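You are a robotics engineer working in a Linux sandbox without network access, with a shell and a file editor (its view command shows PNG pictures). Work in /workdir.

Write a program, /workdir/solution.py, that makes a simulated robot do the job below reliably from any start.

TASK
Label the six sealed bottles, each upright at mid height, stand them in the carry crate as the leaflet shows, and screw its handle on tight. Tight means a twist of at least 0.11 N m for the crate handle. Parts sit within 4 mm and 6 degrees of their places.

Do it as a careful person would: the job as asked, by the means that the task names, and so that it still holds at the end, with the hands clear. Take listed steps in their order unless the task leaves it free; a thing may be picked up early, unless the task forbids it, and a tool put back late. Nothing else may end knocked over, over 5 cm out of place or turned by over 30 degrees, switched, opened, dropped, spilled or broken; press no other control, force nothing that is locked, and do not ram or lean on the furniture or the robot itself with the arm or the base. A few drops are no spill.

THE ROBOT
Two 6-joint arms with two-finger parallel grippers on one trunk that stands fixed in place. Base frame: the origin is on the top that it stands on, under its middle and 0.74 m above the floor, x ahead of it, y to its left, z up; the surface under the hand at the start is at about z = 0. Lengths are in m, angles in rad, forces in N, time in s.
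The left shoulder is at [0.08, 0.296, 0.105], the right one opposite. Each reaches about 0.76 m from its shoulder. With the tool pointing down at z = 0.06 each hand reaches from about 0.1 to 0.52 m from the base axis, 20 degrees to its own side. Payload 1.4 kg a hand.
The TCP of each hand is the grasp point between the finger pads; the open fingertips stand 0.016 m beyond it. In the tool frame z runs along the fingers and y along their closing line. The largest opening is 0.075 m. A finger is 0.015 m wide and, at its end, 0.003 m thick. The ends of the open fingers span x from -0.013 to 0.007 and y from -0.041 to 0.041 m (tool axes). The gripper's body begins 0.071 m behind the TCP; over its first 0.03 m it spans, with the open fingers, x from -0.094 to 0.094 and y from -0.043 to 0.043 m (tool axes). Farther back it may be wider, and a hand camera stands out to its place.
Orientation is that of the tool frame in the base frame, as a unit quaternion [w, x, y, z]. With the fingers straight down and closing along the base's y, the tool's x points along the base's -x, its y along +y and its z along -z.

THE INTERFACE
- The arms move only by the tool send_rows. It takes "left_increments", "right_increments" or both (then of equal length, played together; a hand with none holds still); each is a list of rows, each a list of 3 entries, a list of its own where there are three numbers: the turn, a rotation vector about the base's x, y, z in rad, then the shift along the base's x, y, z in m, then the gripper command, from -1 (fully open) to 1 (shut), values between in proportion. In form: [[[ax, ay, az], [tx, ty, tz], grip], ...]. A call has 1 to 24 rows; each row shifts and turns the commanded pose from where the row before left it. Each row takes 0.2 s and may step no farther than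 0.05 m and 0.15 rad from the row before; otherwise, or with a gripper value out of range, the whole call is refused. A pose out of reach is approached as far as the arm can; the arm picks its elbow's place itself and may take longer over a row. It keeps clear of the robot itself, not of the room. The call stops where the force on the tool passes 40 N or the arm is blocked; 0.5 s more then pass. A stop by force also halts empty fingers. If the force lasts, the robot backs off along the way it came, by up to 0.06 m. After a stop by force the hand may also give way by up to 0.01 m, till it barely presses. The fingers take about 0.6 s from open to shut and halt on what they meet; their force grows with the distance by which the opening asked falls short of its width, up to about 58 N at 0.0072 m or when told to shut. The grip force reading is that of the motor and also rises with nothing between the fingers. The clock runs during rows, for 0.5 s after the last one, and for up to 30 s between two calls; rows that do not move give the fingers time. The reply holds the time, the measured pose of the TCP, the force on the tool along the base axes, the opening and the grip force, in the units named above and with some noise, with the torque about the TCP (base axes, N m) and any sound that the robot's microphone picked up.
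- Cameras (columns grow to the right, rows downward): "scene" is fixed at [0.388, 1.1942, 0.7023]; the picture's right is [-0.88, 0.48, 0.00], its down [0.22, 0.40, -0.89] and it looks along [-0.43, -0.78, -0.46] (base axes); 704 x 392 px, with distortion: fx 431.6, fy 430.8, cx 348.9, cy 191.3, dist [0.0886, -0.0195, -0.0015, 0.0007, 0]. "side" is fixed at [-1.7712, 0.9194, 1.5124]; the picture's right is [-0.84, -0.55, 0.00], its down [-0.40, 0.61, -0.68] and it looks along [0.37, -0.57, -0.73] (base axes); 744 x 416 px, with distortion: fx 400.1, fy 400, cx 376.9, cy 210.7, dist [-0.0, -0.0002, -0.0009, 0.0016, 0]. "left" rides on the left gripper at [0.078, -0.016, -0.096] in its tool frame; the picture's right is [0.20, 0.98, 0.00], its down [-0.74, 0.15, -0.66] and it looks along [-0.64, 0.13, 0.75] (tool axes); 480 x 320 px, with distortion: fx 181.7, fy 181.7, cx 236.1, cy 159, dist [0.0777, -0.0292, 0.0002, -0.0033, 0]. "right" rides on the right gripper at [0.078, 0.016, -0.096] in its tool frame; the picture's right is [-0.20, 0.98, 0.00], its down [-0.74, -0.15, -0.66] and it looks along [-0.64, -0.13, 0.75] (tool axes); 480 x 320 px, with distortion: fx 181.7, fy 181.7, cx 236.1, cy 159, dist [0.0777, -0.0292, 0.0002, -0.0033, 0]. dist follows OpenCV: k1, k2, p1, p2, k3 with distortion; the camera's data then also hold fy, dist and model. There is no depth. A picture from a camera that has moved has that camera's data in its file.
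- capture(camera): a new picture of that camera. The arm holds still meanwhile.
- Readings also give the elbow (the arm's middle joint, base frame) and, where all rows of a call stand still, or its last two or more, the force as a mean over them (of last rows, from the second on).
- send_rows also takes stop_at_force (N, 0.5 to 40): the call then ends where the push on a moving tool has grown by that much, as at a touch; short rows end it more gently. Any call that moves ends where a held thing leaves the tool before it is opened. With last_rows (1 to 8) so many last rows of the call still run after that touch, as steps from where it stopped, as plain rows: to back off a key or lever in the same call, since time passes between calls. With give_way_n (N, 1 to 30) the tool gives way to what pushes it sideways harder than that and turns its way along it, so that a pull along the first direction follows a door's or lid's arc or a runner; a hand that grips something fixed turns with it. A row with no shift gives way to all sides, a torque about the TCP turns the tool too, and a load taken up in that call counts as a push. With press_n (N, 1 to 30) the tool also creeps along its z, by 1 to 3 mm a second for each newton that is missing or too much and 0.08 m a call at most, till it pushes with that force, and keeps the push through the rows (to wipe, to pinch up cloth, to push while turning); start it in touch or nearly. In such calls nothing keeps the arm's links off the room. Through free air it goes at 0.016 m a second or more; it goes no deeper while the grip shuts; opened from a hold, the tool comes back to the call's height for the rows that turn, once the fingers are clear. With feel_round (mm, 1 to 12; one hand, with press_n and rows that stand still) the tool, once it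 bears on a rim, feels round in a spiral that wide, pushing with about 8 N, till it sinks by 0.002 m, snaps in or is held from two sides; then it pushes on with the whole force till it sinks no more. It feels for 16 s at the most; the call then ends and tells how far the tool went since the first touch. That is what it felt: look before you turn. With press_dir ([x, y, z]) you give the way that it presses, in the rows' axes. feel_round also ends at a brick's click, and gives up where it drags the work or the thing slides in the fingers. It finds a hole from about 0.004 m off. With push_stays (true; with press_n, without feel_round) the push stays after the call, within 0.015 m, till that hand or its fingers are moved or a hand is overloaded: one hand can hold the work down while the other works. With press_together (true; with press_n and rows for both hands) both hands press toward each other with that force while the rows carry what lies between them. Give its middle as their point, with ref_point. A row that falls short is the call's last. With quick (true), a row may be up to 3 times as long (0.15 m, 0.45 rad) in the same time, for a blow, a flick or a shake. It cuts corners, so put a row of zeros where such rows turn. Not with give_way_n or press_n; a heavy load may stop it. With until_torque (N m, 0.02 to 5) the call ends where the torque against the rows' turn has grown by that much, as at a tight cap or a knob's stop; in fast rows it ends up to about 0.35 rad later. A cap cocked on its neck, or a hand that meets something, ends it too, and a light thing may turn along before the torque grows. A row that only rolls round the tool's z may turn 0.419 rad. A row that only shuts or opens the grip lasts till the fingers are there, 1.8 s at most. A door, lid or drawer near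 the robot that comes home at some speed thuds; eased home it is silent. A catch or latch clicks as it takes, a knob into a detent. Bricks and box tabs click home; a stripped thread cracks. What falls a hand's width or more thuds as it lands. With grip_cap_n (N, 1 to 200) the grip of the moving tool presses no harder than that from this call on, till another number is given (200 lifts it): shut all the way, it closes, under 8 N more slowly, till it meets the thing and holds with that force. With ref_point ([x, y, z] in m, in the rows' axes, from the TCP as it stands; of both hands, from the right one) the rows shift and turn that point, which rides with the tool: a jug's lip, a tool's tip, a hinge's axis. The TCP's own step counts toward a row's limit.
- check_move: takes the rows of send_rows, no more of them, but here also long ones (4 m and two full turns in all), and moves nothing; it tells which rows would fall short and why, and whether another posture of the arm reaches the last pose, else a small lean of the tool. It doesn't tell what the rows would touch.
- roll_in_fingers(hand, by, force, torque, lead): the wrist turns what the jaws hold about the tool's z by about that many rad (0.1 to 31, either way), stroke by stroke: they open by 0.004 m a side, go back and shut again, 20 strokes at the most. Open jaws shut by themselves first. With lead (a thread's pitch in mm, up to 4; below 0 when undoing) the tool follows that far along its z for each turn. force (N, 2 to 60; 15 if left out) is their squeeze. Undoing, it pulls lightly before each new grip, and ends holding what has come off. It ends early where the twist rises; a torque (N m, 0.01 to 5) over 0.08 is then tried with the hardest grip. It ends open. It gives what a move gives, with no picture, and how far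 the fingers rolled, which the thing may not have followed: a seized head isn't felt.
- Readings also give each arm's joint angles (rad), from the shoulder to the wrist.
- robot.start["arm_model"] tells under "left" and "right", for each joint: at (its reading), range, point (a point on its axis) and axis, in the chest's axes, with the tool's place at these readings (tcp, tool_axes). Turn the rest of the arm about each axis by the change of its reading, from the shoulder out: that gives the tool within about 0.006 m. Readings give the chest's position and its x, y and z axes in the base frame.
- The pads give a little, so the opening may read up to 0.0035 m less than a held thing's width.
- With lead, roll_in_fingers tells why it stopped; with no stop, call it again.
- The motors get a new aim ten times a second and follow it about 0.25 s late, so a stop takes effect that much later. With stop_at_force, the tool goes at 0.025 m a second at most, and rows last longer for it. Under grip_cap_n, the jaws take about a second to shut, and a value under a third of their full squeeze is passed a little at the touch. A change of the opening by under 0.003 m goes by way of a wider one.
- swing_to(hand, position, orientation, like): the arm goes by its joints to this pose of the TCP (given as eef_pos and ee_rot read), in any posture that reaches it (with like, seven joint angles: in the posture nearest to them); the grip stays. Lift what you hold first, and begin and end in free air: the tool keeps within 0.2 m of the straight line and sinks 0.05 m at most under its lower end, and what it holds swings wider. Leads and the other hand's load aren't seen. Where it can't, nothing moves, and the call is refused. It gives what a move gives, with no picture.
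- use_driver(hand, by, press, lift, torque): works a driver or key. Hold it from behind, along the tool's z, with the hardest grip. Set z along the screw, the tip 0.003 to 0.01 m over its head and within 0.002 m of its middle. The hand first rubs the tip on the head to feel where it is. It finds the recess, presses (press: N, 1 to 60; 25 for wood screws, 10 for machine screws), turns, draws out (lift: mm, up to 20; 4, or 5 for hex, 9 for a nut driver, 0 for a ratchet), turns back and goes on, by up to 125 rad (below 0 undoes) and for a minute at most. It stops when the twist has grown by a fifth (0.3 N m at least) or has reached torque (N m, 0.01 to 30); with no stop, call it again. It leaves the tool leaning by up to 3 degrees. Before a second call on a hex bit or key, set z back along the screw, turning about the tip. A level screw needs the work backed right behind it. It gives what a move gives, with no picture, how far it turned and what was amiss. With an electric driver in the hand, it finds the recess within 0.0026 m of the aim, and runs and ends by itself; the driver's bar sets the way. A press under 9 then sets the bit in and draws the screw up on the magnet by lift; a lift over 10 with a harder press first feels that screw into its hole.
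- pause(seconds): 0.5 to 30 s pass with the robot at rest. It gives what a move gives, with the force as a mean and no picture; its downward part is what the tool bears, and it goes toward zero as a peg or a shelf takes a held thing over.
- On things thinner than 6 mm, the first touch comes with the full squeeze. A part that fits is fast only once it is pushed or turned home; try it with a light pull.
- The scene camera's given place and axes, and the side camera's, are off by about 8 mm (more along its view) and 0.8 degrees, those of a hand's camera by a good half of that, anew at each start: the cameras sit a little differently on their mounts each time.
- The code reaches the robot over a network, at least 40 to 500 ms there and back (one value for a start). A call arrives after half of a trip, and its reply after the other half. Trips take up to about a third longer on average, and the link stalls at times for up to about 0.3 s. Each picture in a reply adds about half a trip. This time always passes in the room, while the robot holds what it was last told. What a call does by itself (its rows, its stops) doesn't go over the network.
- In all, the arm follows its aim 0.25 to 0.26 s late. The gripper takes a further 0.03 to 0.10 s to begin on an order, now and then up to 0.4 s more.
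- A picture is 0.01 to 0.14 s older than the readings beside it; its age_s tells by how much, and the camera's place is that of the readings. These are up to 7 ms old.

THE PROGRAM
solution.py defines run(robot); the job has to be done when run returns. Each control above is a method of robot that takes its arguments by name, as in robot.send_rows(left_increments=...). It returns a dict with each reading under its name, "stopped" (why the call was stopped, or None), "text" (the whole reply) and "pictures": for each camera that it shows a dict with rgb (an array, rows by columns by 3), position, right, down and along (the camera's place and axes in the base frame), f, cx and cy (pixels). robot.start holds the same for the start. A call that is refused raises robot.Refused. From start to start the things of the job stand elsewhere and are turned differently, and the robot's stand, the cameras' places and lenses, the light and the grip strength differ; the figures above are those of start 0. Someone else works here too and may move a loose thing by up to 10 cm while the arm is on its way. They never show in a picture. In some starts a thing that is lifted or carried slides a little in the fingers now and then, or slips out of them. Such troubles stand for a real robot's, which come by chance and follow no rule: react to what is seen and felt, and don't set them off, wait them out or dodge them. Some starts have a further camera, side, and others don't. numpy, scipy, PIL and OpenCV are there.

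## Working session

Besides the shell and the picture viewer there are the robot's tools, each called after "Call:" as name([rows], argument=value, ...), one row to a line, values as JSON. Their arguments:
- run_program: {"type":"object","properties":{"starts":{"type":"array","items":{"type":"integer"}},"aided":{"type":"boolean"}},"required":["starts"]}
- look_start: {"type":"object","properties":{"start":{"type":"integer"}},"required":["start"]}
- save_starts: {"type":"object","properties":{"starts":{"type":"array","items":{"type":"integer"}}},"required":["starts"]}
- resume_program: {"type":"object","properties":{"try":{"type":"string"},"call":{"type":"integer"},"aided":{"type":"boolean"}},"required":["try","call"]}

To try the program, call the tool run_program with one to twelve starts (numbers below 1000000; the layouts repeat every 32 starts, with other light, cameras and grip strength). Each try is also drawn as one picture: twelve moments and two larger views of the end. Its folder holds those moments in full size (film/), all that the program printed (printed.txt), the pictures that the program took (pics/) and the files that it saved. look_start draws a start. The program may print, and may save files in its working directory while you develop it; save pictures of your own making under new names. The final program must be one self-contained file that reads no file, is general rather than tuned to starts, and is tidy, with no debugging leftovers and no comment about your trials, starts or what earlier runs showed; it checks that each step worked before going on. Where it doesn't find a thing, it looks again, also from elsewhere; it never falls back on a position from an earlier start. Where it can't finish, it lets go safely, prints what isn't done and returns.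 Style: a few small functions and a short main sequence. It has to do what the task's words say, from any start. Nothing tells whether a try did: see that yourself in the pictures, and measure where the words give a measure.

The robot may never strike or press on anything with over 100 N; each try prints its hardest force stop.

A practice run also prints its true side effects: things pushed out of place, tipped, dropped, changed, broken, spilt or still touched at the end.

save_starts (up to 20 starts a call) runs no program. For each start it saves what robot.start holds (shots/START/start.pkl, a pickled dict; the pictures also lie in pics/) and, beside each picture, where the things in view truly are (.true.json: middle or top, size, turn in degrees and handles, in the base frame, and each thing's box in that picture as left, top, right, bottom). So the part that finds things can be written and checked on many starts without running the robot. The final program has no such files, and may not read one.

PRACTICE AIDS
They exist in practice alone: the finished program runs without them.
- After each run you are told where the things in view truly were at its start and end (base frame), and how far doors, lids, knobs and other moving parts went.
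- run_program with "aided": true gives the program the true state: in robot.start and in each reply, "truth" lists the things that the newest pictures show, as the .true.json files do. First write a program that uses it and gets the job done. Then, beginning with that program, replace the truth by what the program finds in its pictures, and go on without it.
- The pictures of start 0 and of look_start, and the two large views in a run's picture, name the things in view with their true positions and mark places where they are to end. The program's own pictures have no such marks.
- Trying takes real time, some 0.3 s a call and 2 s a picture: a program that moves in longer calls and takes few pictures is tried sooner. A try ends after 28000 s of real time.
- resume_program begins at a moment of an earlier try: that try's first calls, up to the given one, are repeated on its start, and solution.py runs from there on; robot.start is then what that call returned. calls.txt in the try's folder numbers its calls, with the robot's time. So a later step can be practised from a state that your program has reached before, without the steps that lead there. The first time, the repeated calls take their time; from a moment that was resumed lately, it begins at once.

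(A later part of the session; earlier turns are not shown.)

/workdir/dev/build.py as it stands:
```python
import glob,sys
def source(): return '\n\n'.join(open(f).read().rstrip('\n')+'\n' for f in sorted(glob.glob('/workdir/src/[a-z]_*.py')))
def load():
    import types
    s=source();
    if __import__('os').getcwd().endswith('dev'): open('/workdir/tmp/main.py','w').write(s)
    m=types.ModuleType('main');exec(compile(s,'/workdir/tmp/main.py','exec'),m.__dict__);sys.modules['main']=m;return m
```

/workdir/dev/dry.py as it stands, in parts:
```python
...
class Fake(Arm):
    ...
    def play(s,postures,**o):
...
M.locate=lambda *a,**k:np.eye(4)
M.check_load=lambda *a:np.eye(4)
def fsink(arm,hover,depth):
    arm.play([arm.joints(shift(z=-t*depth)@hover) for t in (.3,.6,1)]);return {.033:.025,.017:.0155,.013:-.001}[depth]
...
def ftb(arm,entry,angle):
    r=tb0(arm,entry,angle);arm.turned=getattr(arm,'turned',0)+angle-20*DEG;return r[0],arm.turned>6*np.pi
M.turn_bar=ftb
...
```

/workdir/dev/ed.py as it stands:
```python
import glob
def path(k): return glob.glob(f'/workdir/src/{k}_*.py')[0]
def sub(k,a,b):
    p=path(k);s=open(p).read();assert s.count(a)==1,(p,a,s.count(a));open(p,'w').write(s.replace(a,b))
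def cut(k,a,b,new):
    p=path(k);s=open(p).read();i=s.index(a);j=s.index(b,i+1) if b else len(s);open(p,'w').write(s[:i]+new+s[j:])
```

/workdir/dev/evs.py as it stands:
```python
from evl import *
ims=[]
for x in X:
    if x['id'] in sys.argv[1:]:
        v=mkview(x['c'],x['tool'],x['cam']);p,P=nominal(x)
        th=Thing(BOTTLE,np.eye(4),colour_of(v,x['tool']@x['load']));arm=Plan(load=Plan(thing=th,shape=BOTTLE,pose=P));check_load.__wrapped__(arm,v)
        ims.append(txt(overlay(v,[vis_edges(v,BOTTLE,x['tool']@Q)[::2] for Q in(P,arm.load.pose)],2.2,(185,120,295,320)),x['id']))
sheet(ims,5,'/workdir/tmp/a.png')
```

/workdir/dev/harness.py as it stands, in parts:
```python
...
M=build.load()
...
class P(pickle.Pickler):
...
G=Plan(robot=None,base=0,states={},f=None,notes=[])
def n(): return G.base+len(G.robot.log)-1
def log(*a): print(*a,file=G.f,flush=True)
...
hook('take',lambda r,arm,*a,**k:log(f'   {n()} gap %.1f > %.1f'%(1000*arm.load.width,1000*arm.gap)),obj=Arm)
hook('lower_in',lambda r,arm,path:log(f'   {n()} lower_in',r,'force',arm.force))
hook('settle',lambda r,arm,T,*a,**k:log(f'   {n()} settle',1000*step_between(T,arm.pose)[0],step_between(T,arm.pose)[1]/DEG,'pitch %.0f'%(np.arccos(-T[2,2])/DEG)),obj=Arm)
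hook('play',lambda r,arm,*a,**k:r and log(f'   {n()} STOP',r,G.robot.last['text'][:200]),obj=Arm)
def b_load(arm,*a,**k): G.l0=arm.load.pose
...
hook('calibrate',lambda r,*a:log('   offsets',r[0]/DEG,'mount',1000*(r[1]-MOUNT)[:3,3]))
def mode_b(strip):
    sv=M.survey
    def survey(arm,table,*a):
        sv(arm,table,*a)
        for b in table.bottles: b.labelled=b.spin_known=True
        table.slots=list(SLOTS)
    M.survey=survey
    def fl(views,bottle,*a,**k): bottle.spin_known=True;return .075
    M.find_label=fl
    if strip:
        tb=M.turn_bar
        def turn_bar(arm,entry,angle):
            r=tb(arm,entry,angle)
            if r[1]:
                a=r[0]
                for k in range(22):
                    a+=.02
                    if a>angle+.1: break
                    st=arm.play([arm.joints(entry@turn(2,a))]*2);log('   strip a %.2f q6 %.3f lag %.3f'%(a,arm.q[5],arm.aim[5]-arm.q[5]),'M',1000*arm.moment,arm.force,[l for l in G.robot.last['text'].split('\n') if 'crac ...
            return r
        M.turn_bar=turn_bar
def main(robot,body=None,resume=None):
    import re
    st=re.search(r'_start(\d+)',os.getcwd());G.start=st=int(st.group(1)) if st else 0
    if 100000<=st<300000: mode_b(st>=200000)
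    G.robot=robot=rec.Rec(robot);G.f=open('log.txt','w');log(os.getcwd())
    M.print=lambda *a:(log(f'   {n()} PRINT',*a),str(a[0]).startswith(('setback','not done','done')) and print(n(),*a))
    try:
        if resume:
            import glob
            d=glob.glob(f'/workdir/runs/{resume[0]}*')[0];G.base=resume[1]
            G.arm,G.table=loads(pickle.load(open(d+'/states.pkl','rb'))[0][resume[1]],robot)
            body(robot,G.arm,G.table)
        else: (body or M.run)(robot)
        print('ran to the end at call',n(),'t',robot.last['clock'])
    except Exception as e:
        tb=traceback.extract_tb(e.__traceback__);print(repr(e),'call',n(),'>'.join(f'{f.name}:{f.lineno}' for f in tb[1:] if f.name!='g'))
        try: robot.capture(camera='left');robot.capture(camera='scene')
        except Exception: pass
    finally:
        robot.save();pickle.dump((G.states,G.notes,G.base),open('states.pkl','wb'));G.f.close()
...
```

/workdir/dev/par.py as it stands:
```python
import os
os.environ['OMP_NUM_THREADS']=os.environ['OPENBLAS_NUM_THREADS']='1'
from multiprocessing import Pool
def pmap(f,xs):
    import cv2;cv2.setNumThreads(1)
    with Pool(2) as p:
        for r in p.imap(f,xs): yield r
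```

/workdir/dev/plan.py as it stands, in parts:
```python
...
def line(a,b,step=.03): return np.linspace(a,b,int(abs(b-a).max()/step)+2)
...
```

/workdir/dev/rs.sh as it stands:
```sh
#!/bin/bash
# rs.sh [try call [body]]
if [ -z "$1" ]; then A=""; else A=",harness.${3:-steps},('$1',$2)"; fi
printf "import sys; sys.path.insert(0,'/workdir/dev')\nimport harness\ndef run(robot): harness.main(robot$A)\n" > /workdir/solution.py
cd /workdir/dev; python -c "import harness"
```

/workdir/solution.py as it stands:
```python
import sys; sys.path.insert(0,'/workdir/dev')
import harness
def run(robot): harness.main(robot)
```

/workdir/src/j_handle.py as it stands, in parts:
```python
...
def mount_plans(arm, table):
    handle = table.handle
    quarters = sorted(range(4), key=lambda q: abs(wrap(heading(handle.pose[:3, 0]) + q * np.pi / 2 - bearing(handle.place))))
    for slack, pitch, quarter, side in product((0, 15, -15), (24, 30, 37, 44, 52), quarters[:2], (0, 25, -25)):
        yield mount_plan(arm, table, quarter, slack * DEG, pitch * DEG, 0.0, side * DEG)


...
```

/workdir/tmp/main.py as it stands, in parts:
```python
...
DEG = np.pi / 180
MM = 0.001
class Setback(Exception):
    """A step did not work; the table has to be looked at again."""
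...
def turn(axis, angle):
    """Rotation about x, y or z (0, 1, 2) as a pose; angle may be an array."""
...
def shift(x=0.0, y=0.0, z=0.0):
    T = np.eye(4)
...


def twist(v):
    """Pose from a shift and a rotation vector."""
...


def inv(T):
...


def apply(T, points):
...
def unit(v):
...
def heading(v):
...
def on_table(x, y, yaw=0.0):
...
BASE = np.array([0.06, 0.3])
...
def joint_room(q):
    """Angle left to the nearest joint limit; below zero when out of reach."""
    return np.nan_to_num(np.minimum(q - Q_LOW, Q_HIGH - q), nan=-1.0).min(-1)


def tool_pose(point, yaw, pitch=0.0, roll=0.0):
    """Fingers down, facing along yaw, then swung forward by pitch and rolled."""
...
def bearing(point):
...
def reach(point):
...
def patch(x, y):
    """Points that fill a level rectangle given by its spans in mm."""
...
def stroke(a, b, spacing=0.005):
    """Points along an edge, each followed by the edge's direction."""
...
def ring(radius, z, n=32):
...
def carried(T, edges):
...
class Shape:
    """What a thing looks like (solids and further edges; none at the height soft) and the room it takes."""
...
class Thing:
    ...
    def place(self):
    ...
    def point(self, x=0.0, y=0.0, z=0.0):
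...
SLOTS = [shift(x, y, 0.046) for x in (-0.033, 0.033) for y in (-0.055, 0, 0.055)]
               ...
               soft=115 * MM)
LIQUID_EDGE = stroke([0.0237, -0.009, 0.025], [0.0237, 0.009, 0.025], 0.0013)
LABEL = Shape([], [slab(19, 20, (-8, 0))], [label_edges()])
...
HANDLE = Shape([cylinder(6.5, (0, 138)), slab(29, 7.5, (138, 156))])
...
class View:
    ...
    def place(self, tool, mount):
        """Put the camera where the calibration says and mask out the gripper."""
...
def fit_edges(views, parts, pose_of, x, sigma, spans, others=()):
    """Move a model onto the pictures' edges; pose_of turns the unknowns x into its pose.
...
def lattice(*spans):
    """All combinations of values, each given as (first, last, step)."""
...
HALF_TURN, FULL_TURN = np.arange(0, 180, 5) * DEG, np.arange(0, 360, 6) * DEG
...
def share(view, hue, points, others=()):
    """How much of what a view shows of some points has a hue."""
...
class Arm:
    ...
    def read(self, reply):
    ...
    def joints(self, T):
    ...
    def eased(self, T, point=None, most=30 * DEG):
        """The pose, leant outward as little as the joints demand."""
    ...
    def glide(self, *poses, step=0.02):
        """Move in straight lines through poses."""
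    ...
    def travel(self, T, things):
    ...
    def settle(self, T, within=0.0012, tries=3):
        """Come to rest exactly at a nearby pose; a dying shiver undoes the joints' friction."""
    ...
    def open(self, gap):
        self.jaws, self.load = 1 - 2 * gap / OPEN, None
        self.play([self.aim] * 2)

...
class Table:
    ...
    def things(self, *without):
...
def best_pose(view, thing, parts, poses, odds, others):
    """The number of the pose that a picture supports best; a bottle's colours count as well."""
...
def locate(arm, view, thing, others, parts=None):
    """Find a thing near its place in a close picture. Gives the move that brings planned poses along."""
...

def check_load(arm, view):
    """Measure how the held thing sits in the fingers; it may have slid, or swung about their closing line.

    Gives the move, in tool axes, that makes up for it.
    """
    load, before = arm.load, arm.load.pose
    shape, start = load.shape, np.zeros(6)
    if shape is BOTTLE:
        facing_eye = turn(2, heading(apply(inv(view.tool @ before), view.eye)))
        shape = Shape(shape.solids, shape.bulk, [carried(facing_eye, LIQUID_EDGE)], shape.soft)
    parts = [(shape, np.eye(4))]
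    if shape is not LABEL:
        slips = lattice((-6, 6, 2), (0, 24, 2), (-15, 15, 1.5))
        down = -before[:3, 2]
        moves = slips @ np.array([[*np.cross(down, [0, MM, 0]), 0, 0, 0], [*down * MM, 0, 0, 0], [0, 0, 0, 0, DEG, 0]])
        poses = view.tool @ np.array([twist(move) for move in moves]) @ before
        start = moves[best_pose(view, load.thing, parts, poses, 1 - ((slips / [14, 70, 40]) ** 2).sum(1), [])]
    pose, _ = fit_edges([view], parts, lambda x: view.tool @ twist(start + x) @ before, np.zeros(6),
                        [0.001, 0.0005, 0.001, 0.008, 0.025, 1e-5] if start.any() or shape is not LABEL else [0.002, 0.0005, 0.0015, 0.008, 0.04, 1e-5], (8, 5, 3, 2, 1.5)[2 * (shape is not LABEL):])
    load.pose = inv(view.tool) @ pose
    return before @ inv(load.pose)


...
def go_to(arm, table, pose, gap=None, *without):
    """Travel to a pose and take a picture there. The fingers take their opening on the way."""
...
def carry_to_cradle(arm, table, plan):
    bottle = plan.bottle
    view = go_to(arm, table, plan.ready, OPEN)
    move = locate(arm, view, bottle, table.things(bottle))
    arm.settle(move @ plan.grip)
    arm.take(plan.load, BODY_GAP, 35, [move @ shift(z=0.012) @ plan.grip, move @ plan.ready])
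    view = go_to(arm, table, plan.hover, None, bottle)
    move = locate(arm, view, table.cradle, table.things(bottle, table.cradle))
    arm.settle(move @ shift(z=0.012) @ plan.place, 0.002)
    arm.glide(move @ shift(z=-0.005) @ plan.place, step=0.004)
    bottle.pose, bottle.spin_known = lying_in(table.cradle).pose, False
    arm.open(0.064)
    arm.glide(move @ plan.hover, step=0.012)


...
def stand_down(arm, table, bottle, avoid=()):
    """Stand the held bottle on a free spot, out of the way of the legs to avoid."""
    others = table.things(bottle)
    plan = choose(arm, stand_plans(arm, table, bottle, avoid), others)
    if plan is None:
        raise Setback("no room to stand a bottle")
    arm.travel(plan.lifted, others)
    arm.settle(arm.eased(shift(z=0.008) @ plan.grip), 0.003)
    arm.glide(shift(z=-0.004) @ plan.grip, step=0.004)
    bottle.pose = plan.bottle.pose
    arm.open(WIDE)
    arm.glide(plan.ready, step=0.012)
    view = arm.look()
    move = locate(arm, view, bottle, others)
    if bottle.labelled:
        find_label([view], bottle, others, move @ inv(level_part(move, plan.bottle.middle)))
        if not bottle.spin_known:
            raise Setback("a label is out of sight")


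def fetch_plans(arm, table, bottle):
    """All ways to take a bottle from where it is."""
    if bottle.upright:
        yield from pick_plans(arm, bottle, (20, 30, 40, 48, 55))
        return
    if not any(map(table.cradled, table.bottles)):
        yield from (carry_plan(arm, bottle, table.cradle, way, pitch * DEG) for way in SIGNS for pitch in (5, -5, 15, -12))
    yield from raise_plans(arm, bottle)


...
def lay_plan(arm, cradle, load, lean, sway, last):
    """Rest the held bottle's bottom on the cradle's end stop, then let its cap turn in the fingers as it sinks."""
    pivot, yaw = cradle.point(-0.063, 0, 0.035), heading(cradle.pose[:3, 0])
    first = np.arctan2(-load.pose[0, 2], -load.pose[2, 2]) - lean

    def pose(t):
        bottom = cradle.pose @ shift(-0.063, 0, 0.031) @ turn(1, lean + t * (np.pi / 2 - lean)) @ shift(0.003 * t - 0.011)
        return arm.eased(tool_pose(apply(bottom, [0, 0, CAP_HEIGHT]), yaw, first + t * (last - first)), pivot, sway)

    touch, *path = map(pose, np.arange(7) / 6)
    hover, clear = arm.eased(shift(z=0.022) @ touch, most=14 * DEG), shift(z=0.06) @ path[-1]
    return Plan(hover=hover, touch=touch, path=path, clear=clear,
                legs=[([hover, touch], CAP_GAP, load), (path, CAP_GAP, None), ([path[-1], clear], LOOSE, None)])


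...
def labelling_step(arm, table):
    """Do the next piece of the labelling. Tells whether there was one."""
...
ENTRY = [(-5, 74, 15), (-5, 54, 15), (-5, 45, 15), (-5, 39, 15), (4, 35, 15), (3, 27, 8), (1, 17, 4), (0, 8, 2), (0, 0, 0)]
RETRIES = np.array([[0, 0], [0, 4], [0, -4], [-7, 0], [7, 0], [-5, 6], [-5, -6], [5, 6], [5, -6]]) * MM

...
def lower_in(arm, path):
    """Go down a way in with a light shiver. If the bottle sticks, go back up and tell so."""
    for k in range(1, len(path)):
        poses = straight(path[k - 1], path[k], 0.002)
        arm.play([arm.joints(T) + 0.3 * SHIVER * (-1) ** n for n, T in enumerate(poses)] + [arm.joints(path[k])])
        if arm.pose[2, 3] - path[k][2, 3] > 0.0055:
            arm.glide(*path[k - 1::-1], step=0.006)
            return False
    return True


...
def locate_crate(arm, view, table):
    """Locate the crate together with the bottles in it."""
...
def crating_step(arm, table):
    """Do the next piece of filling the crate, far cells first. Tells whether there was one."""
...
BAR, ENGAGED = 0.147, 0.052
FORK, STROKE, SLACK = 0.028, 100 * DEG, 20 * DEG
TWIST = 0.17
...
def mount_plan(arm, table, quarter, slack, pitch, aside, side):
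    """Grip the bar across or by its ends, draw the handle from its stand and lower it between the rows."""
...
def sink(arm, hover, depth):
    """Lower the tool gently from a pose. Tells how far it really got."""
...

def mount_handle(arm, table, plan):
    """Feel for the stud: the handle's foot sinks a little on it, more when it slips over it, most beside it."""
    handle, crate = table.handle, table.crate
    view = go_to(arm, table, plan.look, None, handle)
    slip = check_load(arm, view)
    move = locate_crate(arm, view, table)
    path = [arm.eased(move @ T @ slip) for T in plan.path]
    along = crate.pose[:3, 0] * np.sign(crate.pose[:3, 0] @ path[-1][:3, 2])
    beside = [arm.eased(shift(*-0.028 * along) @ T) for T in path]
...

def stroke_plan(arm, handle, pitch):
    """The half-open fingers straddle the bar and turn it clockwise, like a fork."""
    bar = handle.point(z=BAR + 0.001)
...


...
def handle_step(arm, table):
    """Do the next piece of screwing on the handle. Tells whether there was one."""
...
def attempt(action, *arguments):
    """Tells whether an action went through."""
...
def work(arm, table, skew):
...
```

View /workdir/tmp/a.png

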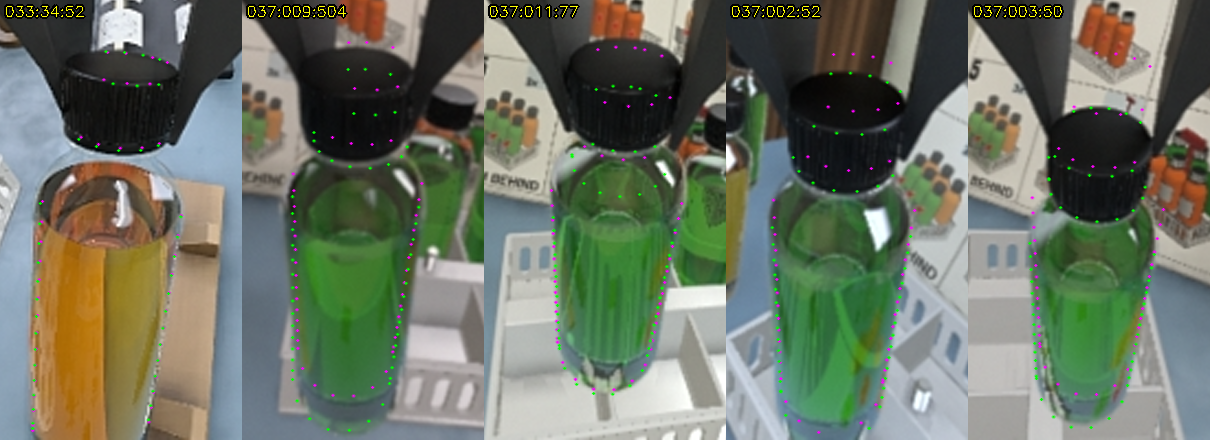

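```bash
cd /workdir/dev; cat > /tmp/e1.py <<'E'
from ed import *
s=open(path('f')).read()
i=s.index('def check_load')
s=s[:i]+'''def check_load(arm, view):
    """Measure how the held thing sits in the fingers; it may have slid, or swung about their closing line.

    Gives the move, in tool axes, that makes up for it.
    """
    load, before = arm.load, arm.load.pose
    shape, start, spans = load.shape, np.zeros(6), (8, 5, 3, 2, 1.5)
    if shape is BOTTLE:
        facing_eye = turn(2, heading(apply(inv(view.tool @ before), view.eye)))
        shape = Shape(shape.solids, shape.bulk, [carried(facing_eye, CLOSE_EDGES)], shape.soft)
    parts = [(shape, np.eye(4))]
    if shape is not LABEL:
        slips = lattice((-12, 14, 2), (-6, 24, 2), (-15, 15, 1.5))
        moves = np.insert(slips, [1, 2, 3], 0, 1) * [MM, 0, MM, 0, DEG, 0]
        poses = view.tool @ np.array([twist(move) for move in moves]) @ before
        start = moves[best_pose(view, load.thing, parts, poses, 1 - ((slips / [40, 70, 40]) ** 2).sum(1), [])]
        spans = spans[2:]
    pose, _ = fit_edges([view], parts, lambda x: view.tool @ twist(x) @ before, start,
                        [0.002, 0.0005, 0.0015, 0.008, 0.04, 1e-5], spans)
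    load.pose = inv(view.tool) @ pose
    return before @ inv(load.pose)
'''
open(path('f'),'w').write(s)
sub('b','LIQUID_EDGE = stroke([0.0237, -0.009, 0.025], [0.0237, 0.009, 0.025], 0.0013)','''CLOSE_EDGES = np.vstack([stroke([0.0237, -0.009, 0.025], [0.0237, 0.009, 0.025], 0.0013),
                         ring(0.01635, 0.1374, 90), ring(0.01635, 0.1568, 90)])''')
E
PYTHONPATH=. python /tmp/e1.py; python evl.py | head -16
```

```text
prior [ 3.4 -0.2 -0.7  0.1] [4.4 2.2 3.4 1.2] [3.9 2.3 1.8 0.8]
old [ 2.3 -0.1  0.  -0.1] [3.1 1.8 3.2 1.2] [1.4 1.8 0.9 0.9]
new [ 2.7 -0.1 -0.   0.4] [2.6 1.7 1.9 1.1] [1.4 1.8 0.9 1. ]
t 0.3796361178159714
037:003:50 15 [14.   5.5 -2.2] [ 2.1 -0.9 18.1  0.1] [-1.5 -0.5 16.7 -1.7] [-5.  -1.   7.3  2.3]
037:002:52 19 [5.7 2.3 0. ] [6.7 2.  5.3 0.7] [ 2.5  0.6  1.2 -0.3] [3.1 0.7 0.4 0.7]
033:34:52 30 [ 4.  -3.5 -2.8] [-0.3 -3.3 -4.7  0.5] [-0.3 -3.3 -4.7  0.5] [ 0.1 -2.4 -2.7 -2.3]
033:34:270 30 [ 1.6 -4.6 -2.8] [ 0.2 -0.5 -6.   0.6] [ 0.2 -0.5 -6.   0.6] [-0.1 -2.2 -3.1 -2.1]
037:002:115 19 [4.7 2.4 1.4] [5.8 5.5 5.3 0.8] [ 1.9  1.5  0.5 -0.4] [ 2.6  2.5  0.4 -0.1]
037:002:139 19 [4.6 2.5 1.4] [6.  7.  6.1 1.1] [ 2.2  3.3  1.1 -0.2] [2.8 4.1 1.1 0.1]
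037:009:548 19 [ 4.6 -1.1  2.5] [22.1  3.5  4.7  3.4] [15.7  4.   0.6  1.3] [14.7  3.3  2.1  0.8]
033:34:106 30 [ 2.6 -4.1 -2.3] [-0.1 -0.8 -5.1  0.5] [-0.1 -0.8 -5.1  0.5] [ 0.1 -1.1 -2.4 -1.8]
037:002:86 19 [ 4.3  2.9 -0.2] [ 4.9  4.8  5.3 -0.4] [ 2.3  1.6  1.2 -0.4] [3.4 3.2 0.8 0. ]
033:34:215 30 [ 3.2 -3.5 -1.8] [ 0.2 -2.8 -6.3  1.3] [ 0.2 -2.8 -6.3  1.3] [ 0.2 -1.7 -3.9 -0.5]
037:009:525 19 [ 4.4 -1.1  2. ] [20.8  2.6  3.8  2.8] [16.3  3.4  0.7  1.6] [14.2  2.6  1.6  0.7]
037:009:226 19 [ 3.9  2.2 -1.8] [ 3.1  2.1  7.8 -1.4] [ 3.1  2.6 11.3 -0.7] [3.1 2.3 4.5 0.5]
```

```bash
cd /workdir/dev; cat > /tmp/e1.py <<'E'
from ed import *
sub('f','view.tool @ twist(x) @ before, start,','view.tool @ twist(start + x) @ before, np.zeros(6),')
E
PYTHONPATH=. python /tmp/e1.py; python evl.py | head -14;  python evs.py 037:011:77 037:009:504 037:002:52 033:34:52 037:003:50
```

```text
prior [ 3.4 -0.2 -0.7  0.1] [4.4 2.2 3.4 1.2] [3.9 2.3 1.8 0.8]
old [ 2.3 -0.1  0.  -0.1] [3.1 1.8 3.2 1.2] [1.4 1.8 0.9 0.9]
new [2.9 0.4 0.1 0.4] [1.9 1.6 1.7 1. ] [1.2 1.9 0.9 1. ]
t 0.3673021078109741
037:003:50 15 [ 9.2 17.   0.2] [ 2.1 -0.9 18.1  0.1] [-1.5 -0.5 16.7 -1.7] [ 1.8 -0.5 -1.3 -0.1]
037:009:504 19 [ 9.7 -6.3 -0.7] [17.2  3.7  1.7 -0. ] [15.   4.2  0.3 -0.5] [6.5 2.5 3.  0.9]
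037:009:548 19 [ 9.7 -6.   0.1] [22.1  3.5  4.7  3.4] [15.7  4.   0.6  1.3] [10.6  3.6  4.   3.3]
037:009:525 19 [ 9.5 -5.8 -0.1] [20.8  2.6  3.8  2.8] [16.3  3.4  0.7  1.6] [9.9 2.7 3.1 2.9]
033:34:215 30 [ 5.6 -6.  -1.7] [ 0.2 -2.8 -6.3  1.3] [ 0.2 -2.8 -6.3  1.3] [ 0.9  0.6 -1.1 -0.4]
033:34:160 30 [ 4.8 -6.7 -1.4] [-0.7 -1.9 -6.4  0.5] [-0.7 -1.9 -6.4  0.5] [ 0.5  0.6 -0.3 -0.9]
033:34:52 30 [ 5.5 -5.5 -1.2] [-0.3 -3.3 -4.7  0.5] [-0.3 -3.3 -4.7  0.5] [ 0.8  0.4  0.3 -0.7]
033:34:270 30 [ 3.1 -6.5 -1.7] [ 0.2 -0.5 -6.   0.6] [ 0.2 -0.5 -6.   0.6] [ 0.5  0.2 -0.4 -1.1]
033:34:106 30 [ 3.7 -5.6 -1.8] [-0.1 -0.8 -5.1  0.5] [-0.1 -0.8 -5.1  0.5] [ 0.5  0.4 -0.4 -1.2]
037:002:52 19 [5.7 2.3 0.1] [6.7 2.  5.3 0.7] [ 2.5  0.6  1.2 -0.3] [3.1 0.7 0.3 0.7]
```

View /workdir/tmp/a.png

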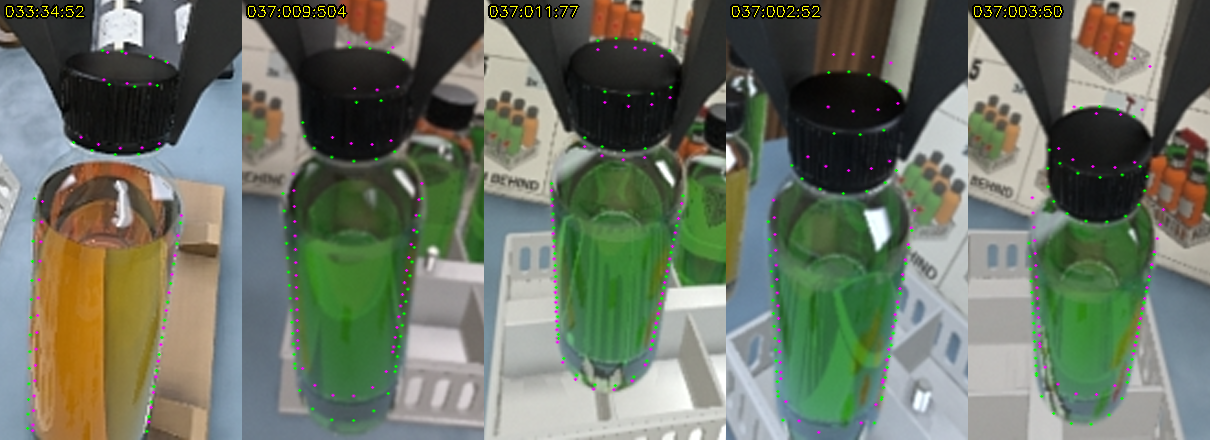

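```bash
cd /workdir/dev; cat > /tmp/e1.py <<'E'
from ed import *
sub('a','''    """Angle left to the nearest joint limit; below zero when out of reach."""
    return np.nan_to_num(np.minimum(q - Q_LOW, Q_HIGH - q), nan=-1.0).min(-1)''',
'''    """Angle left to the nearest joint limit, below zero when out of reach. A stretched elbow needs far more of it."""
    return np.nan_to_num(np.minimum((q - Q_LOW) * [1, 1, 0.16, 1, 1, 1], Q_HIGH - q), nan=-1.0).min(-1)''')
sub('e','self.jaws, self.load = 1 - 2 * gap / OPEN, None','self.jaws, self.load = 1 - 2 * min(gap / OPEN, 1), None')
# bottles
sub('g','''    arm.travel(plan.lifted, others)
    arm.settle(arm.eased(shift(z=0.008) @ plan.grip), 0.003)
    arm.glide(shift(z=-0.004) @ plan.grip, step=0.004)
''','''    check_load(arm, go_to(arm, table, plan.lifted, None, bottle))
    grip = arm.eased(plan.bottle.pose @ inv(arm.load.pose), plan.bottle.place, 8 * DEG)
    arm.settle(arm.eased(shift(z=0.008) @ grip), 0.003)
    arm.glide(shift(z=-0.005) @ grip, step=0.004)
''')
sub('g','''def fetch_plans(''','''def set_down_if_slid(arm, table, view):
    """Measure the held bottle. If too little of its cap is left between the fingers, stand it down and tell so."""
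    check_load(arm, view)
    slid = inv(arm.load.pose)[2, 3] > CAP_HEIGHT + 0.009
    if slid:
        stand_down(arm, table, arm.load.thing)
    return slid


def fetch_plans(''')
# labels
sub('h','''    first = np.arctan2(-load.pose[0, 2], -load.pose[2, 2]) - lean
''','''    first, cap = np.arctan2(-load.pose[0, 2], -load.pose[2, 2]) - lean, apply(load.pose, [0, 0, CAP_HEIGHT])
''')
sub('h','''        return arm.eased(tool_pose(apply(bottom, [0, 0, CAP_HEIGHT]), yaw, first + t * (last - first)), pivot, sway)''',
'''        T = tool_pose(apply(bottom, [0, 0, CAP_HEIGHT]), yaw, first + t * (last - first)) @ shift(*-cap)
        return arm.eased(T, pivot, sway)''')
sub('h','return Plan(hover=hover, touch=touch, path=path, clear=clear,','return Plan(angles=(lean, sway, last), hover=hover, touch=touch, path=path, clear=clear,')
sub('h','''    view = go_to(arm, table, plan.hover, None, bottle)
    move = locate(arm, view, table.cradle, table.things(bottle, table.cradle))
    arm.settle(arm.eased(move @ shift(z=0.014)''','''    view = go_to(arm, table, plan.hover, None, bottle)
    if set_down_if_slid(arm, table, view):
        return
    plan = lay_plan(arm, table.cradle, arm.load, *plan.angles)
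    move = locate(arm, view, table.cradle, table.things(bottle, table.cradle))
    arm.settle(arm.eased(move @ shift(z=0.014)''')
# crate
sub('i','''RETRIES =''','''# How far (mm) the hand may trail each of the later ones before the bottle counts as stuck.
TRAIL = (7, 7, 7.5, 11, 13, 13, 11)
RETRIES =''')
sub('i','''    for k in range(1, len(path)):
''','''    for k, trail in enumerate(TRAIL, 1):
''')
sub('i','path[k][2, 3] > 0.0055','path[k][2, 3] > trail * MM')
sub('i','''            check_load(arm, view)
            cell''','''            if set_down_if_slid(arm, table, view):
                return
            cell''')
# handle
cut('j','def mount_handle','def stroke_plan','''def peck(arm, hover, offsets, deepest):
    """Lower the held handle here and there, till its foot goes in, but not too deep. Tells whether it did."""
    for offset in offsets:
        top = shift(*offset) @ hover
        arm.settle(top, 0.001, 2)
        depth = sink(arm, top, 0.017)
        if depth > 0.0115:
            depth = sink(arm, shift(z=-0.017) @ top, 0.013) + 0.017
            if depth < deepest:
                arm.glide(shift(z=-depth) @ top, step=0.004)
                return True
        arm.glide(top, step=0.008)
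    return False


def feel_for_stud(arm, table, plan, offsets):
    """The handle's foot sinks a little on the stud, more when it slips over it, most on the bridge beside it."""
    handle, crate = table.handle, table.crate
    view = go_to(arm, table, plan.look, None, handle)
    check_load(arm, view)
    sag = shift(*0.0025 * unit(crate.place - [*BASE, 0]))
    move = locate_crate(arm, view, table) @ plan.crate_since(crate)
    return False


''')
E
echo skip
```

```text
skip
```

```bash
cd /workdir/dev; python - <<'E'
s=open('/tmp/e1.py').read()
i=s.index('def feel_for_stud')
s=s[:i]+'''def feel_for_stud(arm, table, plan, offsets):
    """The handle's foot sinks a little on the stud, more when it slips over it, most on the bridge beside it."""
    handle, crate = table.handle, table.crate
    view = go_to(arm, table, plan.look, None, handle)
    check_load(arm, view)
    path = way_to_stud(arm, crate, arm.load, plan.yaw)
    move = shift(*SAG * unit(crate.place - [*BASE, 0])) @ locate_crate(arm, view, table)
    path = [arm.eased(move @ T) for T in path]
    along = crate.pose[:3, 0] * np.sign(crate.pose[:3, 0] @ path[-1][:3, 2])
    beside = [arm.eased(shift(*-0.028 * along) @ T) for T in path]
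    arm.travel(beside[0], table.things(handle))
    arm.glide(*beside[1:], step=0.008)
    arm.settle(beside[-1], 0.002)
    bridge = sink(arm, beside[-1], 0.033)
    arm.glide(beside[-1], step=0.008)
    found = peck(arm, shift(z=0.023 - bridge) @ path[-1], apply(turn(2, heading(along)), offsets), 0.0216)
    if not found:
        arm.glide(*beside[::-1], step=0.008)
    return found


def mount_handle(arm, table, plan):
    if not any(feel_for_stud(arm, table, plan, PECKS[:count] + [x * MM, y * MM, 0])
               for count, x, y in ((19, 0, 0), (19, 1.6, 0.9), (31, 1.6, -0.9))):
        raise Setback("the handle does not go onto its stud")
    table.handle.pose = on_table(*table.crate.place[:2], heading((arm.pose @ arm.load.pose)[:3, 0])) @ shift(z=ENGAGED)
    table.mounted = True
    arm.open(plan.gap)
    arm.glide(arm.eased(shift(z=0.045) @ arm.target), step=0.008)


\'\'\')
cut('j','TWIST =','def mount_plan',\'\'\'TWIST, PRY, SAG = 0.2, 6.0, 0.0025
PECKS = np.array(sorted(([3.2 * i + 1.6 * j, 2.8 * j, 0] for i in range(-5, 6) for j in range(-3, 4)),
                        key=lambda offset: np.hypot(offset[0], 1.2 * offset[1]))) * MM


def way_to_stud(arm, crate, load, yaw):
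    """The tool's poses that lower the held handle's foot toward the stud; high up the handle may lean."""
    feet = [crate.point(z=height) for height in (0.18, 0.155, 0.13, 0.11, 0.09, 0.07)]
    return [arm.eased(shift(*foot) @ turn(2, yaw) @ inv(load.pose), foot, max(0.0, 4 * (foot[2] - 0.08))) for foot in feet]


\'\'\')
sub('j','def mount_plan(arm, table, quarter, slack, pitch, aside, side):','def mount_plan(arm, table, quarter, slack, pitch, side):')
cut('j','    yaw = bearing(crate.place) + aside','    look = ',\'\'\'    yaw, back = bearing(crate.place) - quarter * np.pi / 2, bearing(crate.place) + side
    path = way_to_stud(arm, crate, load, yaw)
\'\'\')
sub('j','look=look, path=path, load=load','look=look, yaw=yaw, load=load')
sub('j','pitch * DEG, 0.0, side * DEG','pitch * DEG, side * DEG')
cut('j','def turn_bar','def tighten',\'\'\'def turn_bar(arm, entry, angle):
    """Roll the hand slowly by an angle. Tells whether it stalled: the twist rose, or the bar pries the fingers apart."""
    for part in np.array_split(np.arange(0.02, angle, 0.02), int(angle / 0.48) + 1):
        stopped = arm.play([arm.joints(entry @ turn(2, roll)) for roll in part], until_torque=TWIST)
        if stopped or arm.grip_force > PRY:
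            return not stopped or "torque" in stopped
    return False


\'\'\')
cut('j','    rolled, table.tight','    arm.open(0.045)',\'\'\'    table.stalls = table.stalls + 1 if turn_bar(arm, entry, STROKE - plan.first) else 0
    handle.pose[:3, :3] = turn(2, heading(np.cross(arm.pose[:3, 1], [0, 0, 1])) + SLACK)[:3, :3]
\'\'\')
sub('e',\'\'\'        self.force, self.moment = (np.array(reply[self.hand + k]) for k in ("_ft_force", "_moment"))\'\'\',\'\'\'        self.grip_force = reply[self.hand + "_gripper_force"]\'\'\')
sub('f','self.bottles, self.slots, self.mounted, self.tight = [], list(SLOTS), False, False',\'\'\'self.bottles, self.slots, self.mounted, self.stalls = [], list(SLOTS), False, 0

    @property
    def tight(self):
        """Two strokes in a row on the handle have stalled."""
        return self.stalls >= 2\'\'\')
sub('f',\'\'\'        table.handle.pose[:2, 3] = table.crate.place[:2]
\'\'\',\'\'\'        bar = patch((-26, 26), (-4, 4)) + [0, 0, 0.147]
        table.handle.pose = max((on_table(*table.crate.place[:2], yaw) @ shift(z=table.handle.place[2]) for yaw in HALF_TURN),
                                key=lambda pose: sum(share(view, "red", apply(pose, bar)) for view in views))
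\'\'\')
cut('k','    arm.settle(down[-1])','    arm.open(load.gap)',\'\'\'    if load.shape is not HANDLE:
        arm.settle(down[-1])
        arm.glide(shift(z=-0.002) @ home, step=0.004)
    elif not peck(arm, shift(z=0.004) @ down[-1], PECKS[:19], np.inf):
        raise Setback("the handle does not go back into its stand")
\'\'\')
cut('k','def work','def report',\'\'\'def work(arm, table, skew, budget):
    survey(arm, table, skew)
    for _ in budget:
        if not (labelling_step(arm, table) or crating_step(arm, table) or handle_step(arm, table)):
            return


\'\'\')
sub('k',\'\'\'    for skew in (0, 6, -6, 3, -3, 9):
        if attempt(work, arm, table, skew):\'\'\',\'\'\'    budget = iter(range(100))
    for skew in (0, 6, -6, 3, -3, 9, -9, 0):
        if attempt(work, arm, table, skew, budget):\'\'\')
'''
open('/tmp/e1.py','w').write(s)
E
PYTHONPATH=. python /tmp/e1.py && python - <<'E'
s=open('/workdir/dev/harness.py').read()
s=s.replace("log(f'   {n()} lower_in',r,'force',arm.force))","log(f'   {n()} lower_in',r))\nhook('sink',lambda r,arm,h,d:log(f'   {n()} sink {d} {r:.4f}'))\nhook('turn_bar',lambda r,arm,*a:log(f'   {n()} turn_bar',r,arm.grip_force,G.robot.last['left_moment']))")
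s=s.replace("G.robot.last['text'][:200])","'')")
i=s.index("    if strip:");j=s.index("def main(")
s=s[:i]+'''def strip_test():
    tb=M.turn_bar
    def turn_bar(arm,entry,angle):
        r=tb(arm,entry,angle)
        if r and G.table.stalls==1:
            T=arm.target
            for k in range(1,16):
                arm.play([arm.joints(T@turn(2,.03*k))]*2);L=G.robot.last;h=[t for t in L['truth'] if t['name'] in('crate handle','carry crate')]
                log('   strip %d lag %.3f'%(k,arm.aim[5]-arm.q[5]),L['left_moment'],arm.grip_force,arm.gap,[t['yaw'] for t in h],[l for l in L['text'].split('\\n') if 'crack' in l])
        return r
    M.turn_bar=turn_bar
'''+s[j:]
s=s.replace("def mode_b(strip):","def mode_b():").replace("    if 100000<=st<300000: mode_b(st>=200000)","    if 100000<=st<300000: mode_b()\n    if 200000<=st<400000: strip_test()")
open('/workdir/dev/harness.py','w').write(s)
s=open('/workdir/dev/dry.py').read()
s=s.replace("M.check_load=lambda *a:np.eye(4)","M.check_load=lambda *a:np.eye(4)\nFake.grip_force=0").replace("return r[0],arm.turned>6*np.pi","return arm.turned>6*np.pi")
open('/workdir/dev/dry.py','w').write(s)
E
time python dry.py
```

```text
 0 ******CCCCCCHtttttttt ok 37s
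 2 ******CCCCCCHtttttttt ok 27s
 3 *****pd*CCCCCCHtttttttt ok 27s
 4 ******CCCCCCHtttttttt ok 23s
 5 ******CCCCCCHtttttttt ok 22s
 6 ******CCCCCCHtttttttt ok 23s
 7 ******CCCCCCHtttttttt ok 25s
 8 KSrd*****CCCCCCHtttttttt ok 38s
 9 ******CCCCCCHtttttttt ok 20s
10 ******CCCCCCHtttttttt ok 18s
11 ******CCCCCCHtttttttt ok 23s
12 ******CCCCCCHtttttttt ok 21s
13 ******CCCCCCHtttttttt ok 21s
14 ******CCCCCCHtttttttt ok 24s
15 *****pL Setback('a place is out of reach') @labelling_step>plan_with_room 17s
16 ******CCCCCCHtttttttt ok 19s
17 ******CCCCCCHtttttttt ok 19s
18 ******CCCCCCHtttttttt ok 24s
19 pdpdKSrd*****CCCCCCHtttttttt ok 29s
20 ******CCCCCCHtttttttt ok 27s
21 ******CCCCCCHtttttttt ok 26s
22 ******CCCCCCHtttttttt ok 29s
23 ******CCCCCC Setback('the handle cannot be got at') @handle_step 34s
24 *****pd*CCCCCCHtttttttt ok 31s
25 ******CCCCCCHtttttttt ok 26s
26 ******CCCCCCHtttttttt ok 26s
27 ******CCCCCCHtttttttt ok 23s
28 ******CCCCCCHtttttttt ok 24s
29 ******CCCCCCHtttttttt ok 29s
30 rd******CCCCCCHtttttttt ok 32s
31 KSrdrd****pd*CCCCCCHtttttttt ok 31s
real	6m41.146s
user	12m46.735s
sys	0m0.250s
```

```bash
cd /workdir/dev; sed -i 's/(24, 30, 37, 44, 52), quarters/(24, 30, 37, 44, 52, 60), quarters/' ../src/j_handle.py; H=1 python dry.py 23 0; ./rs.sh
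```

```text
23 Htttttttt ok 3s
 0 Htttttttt ok 2s
```

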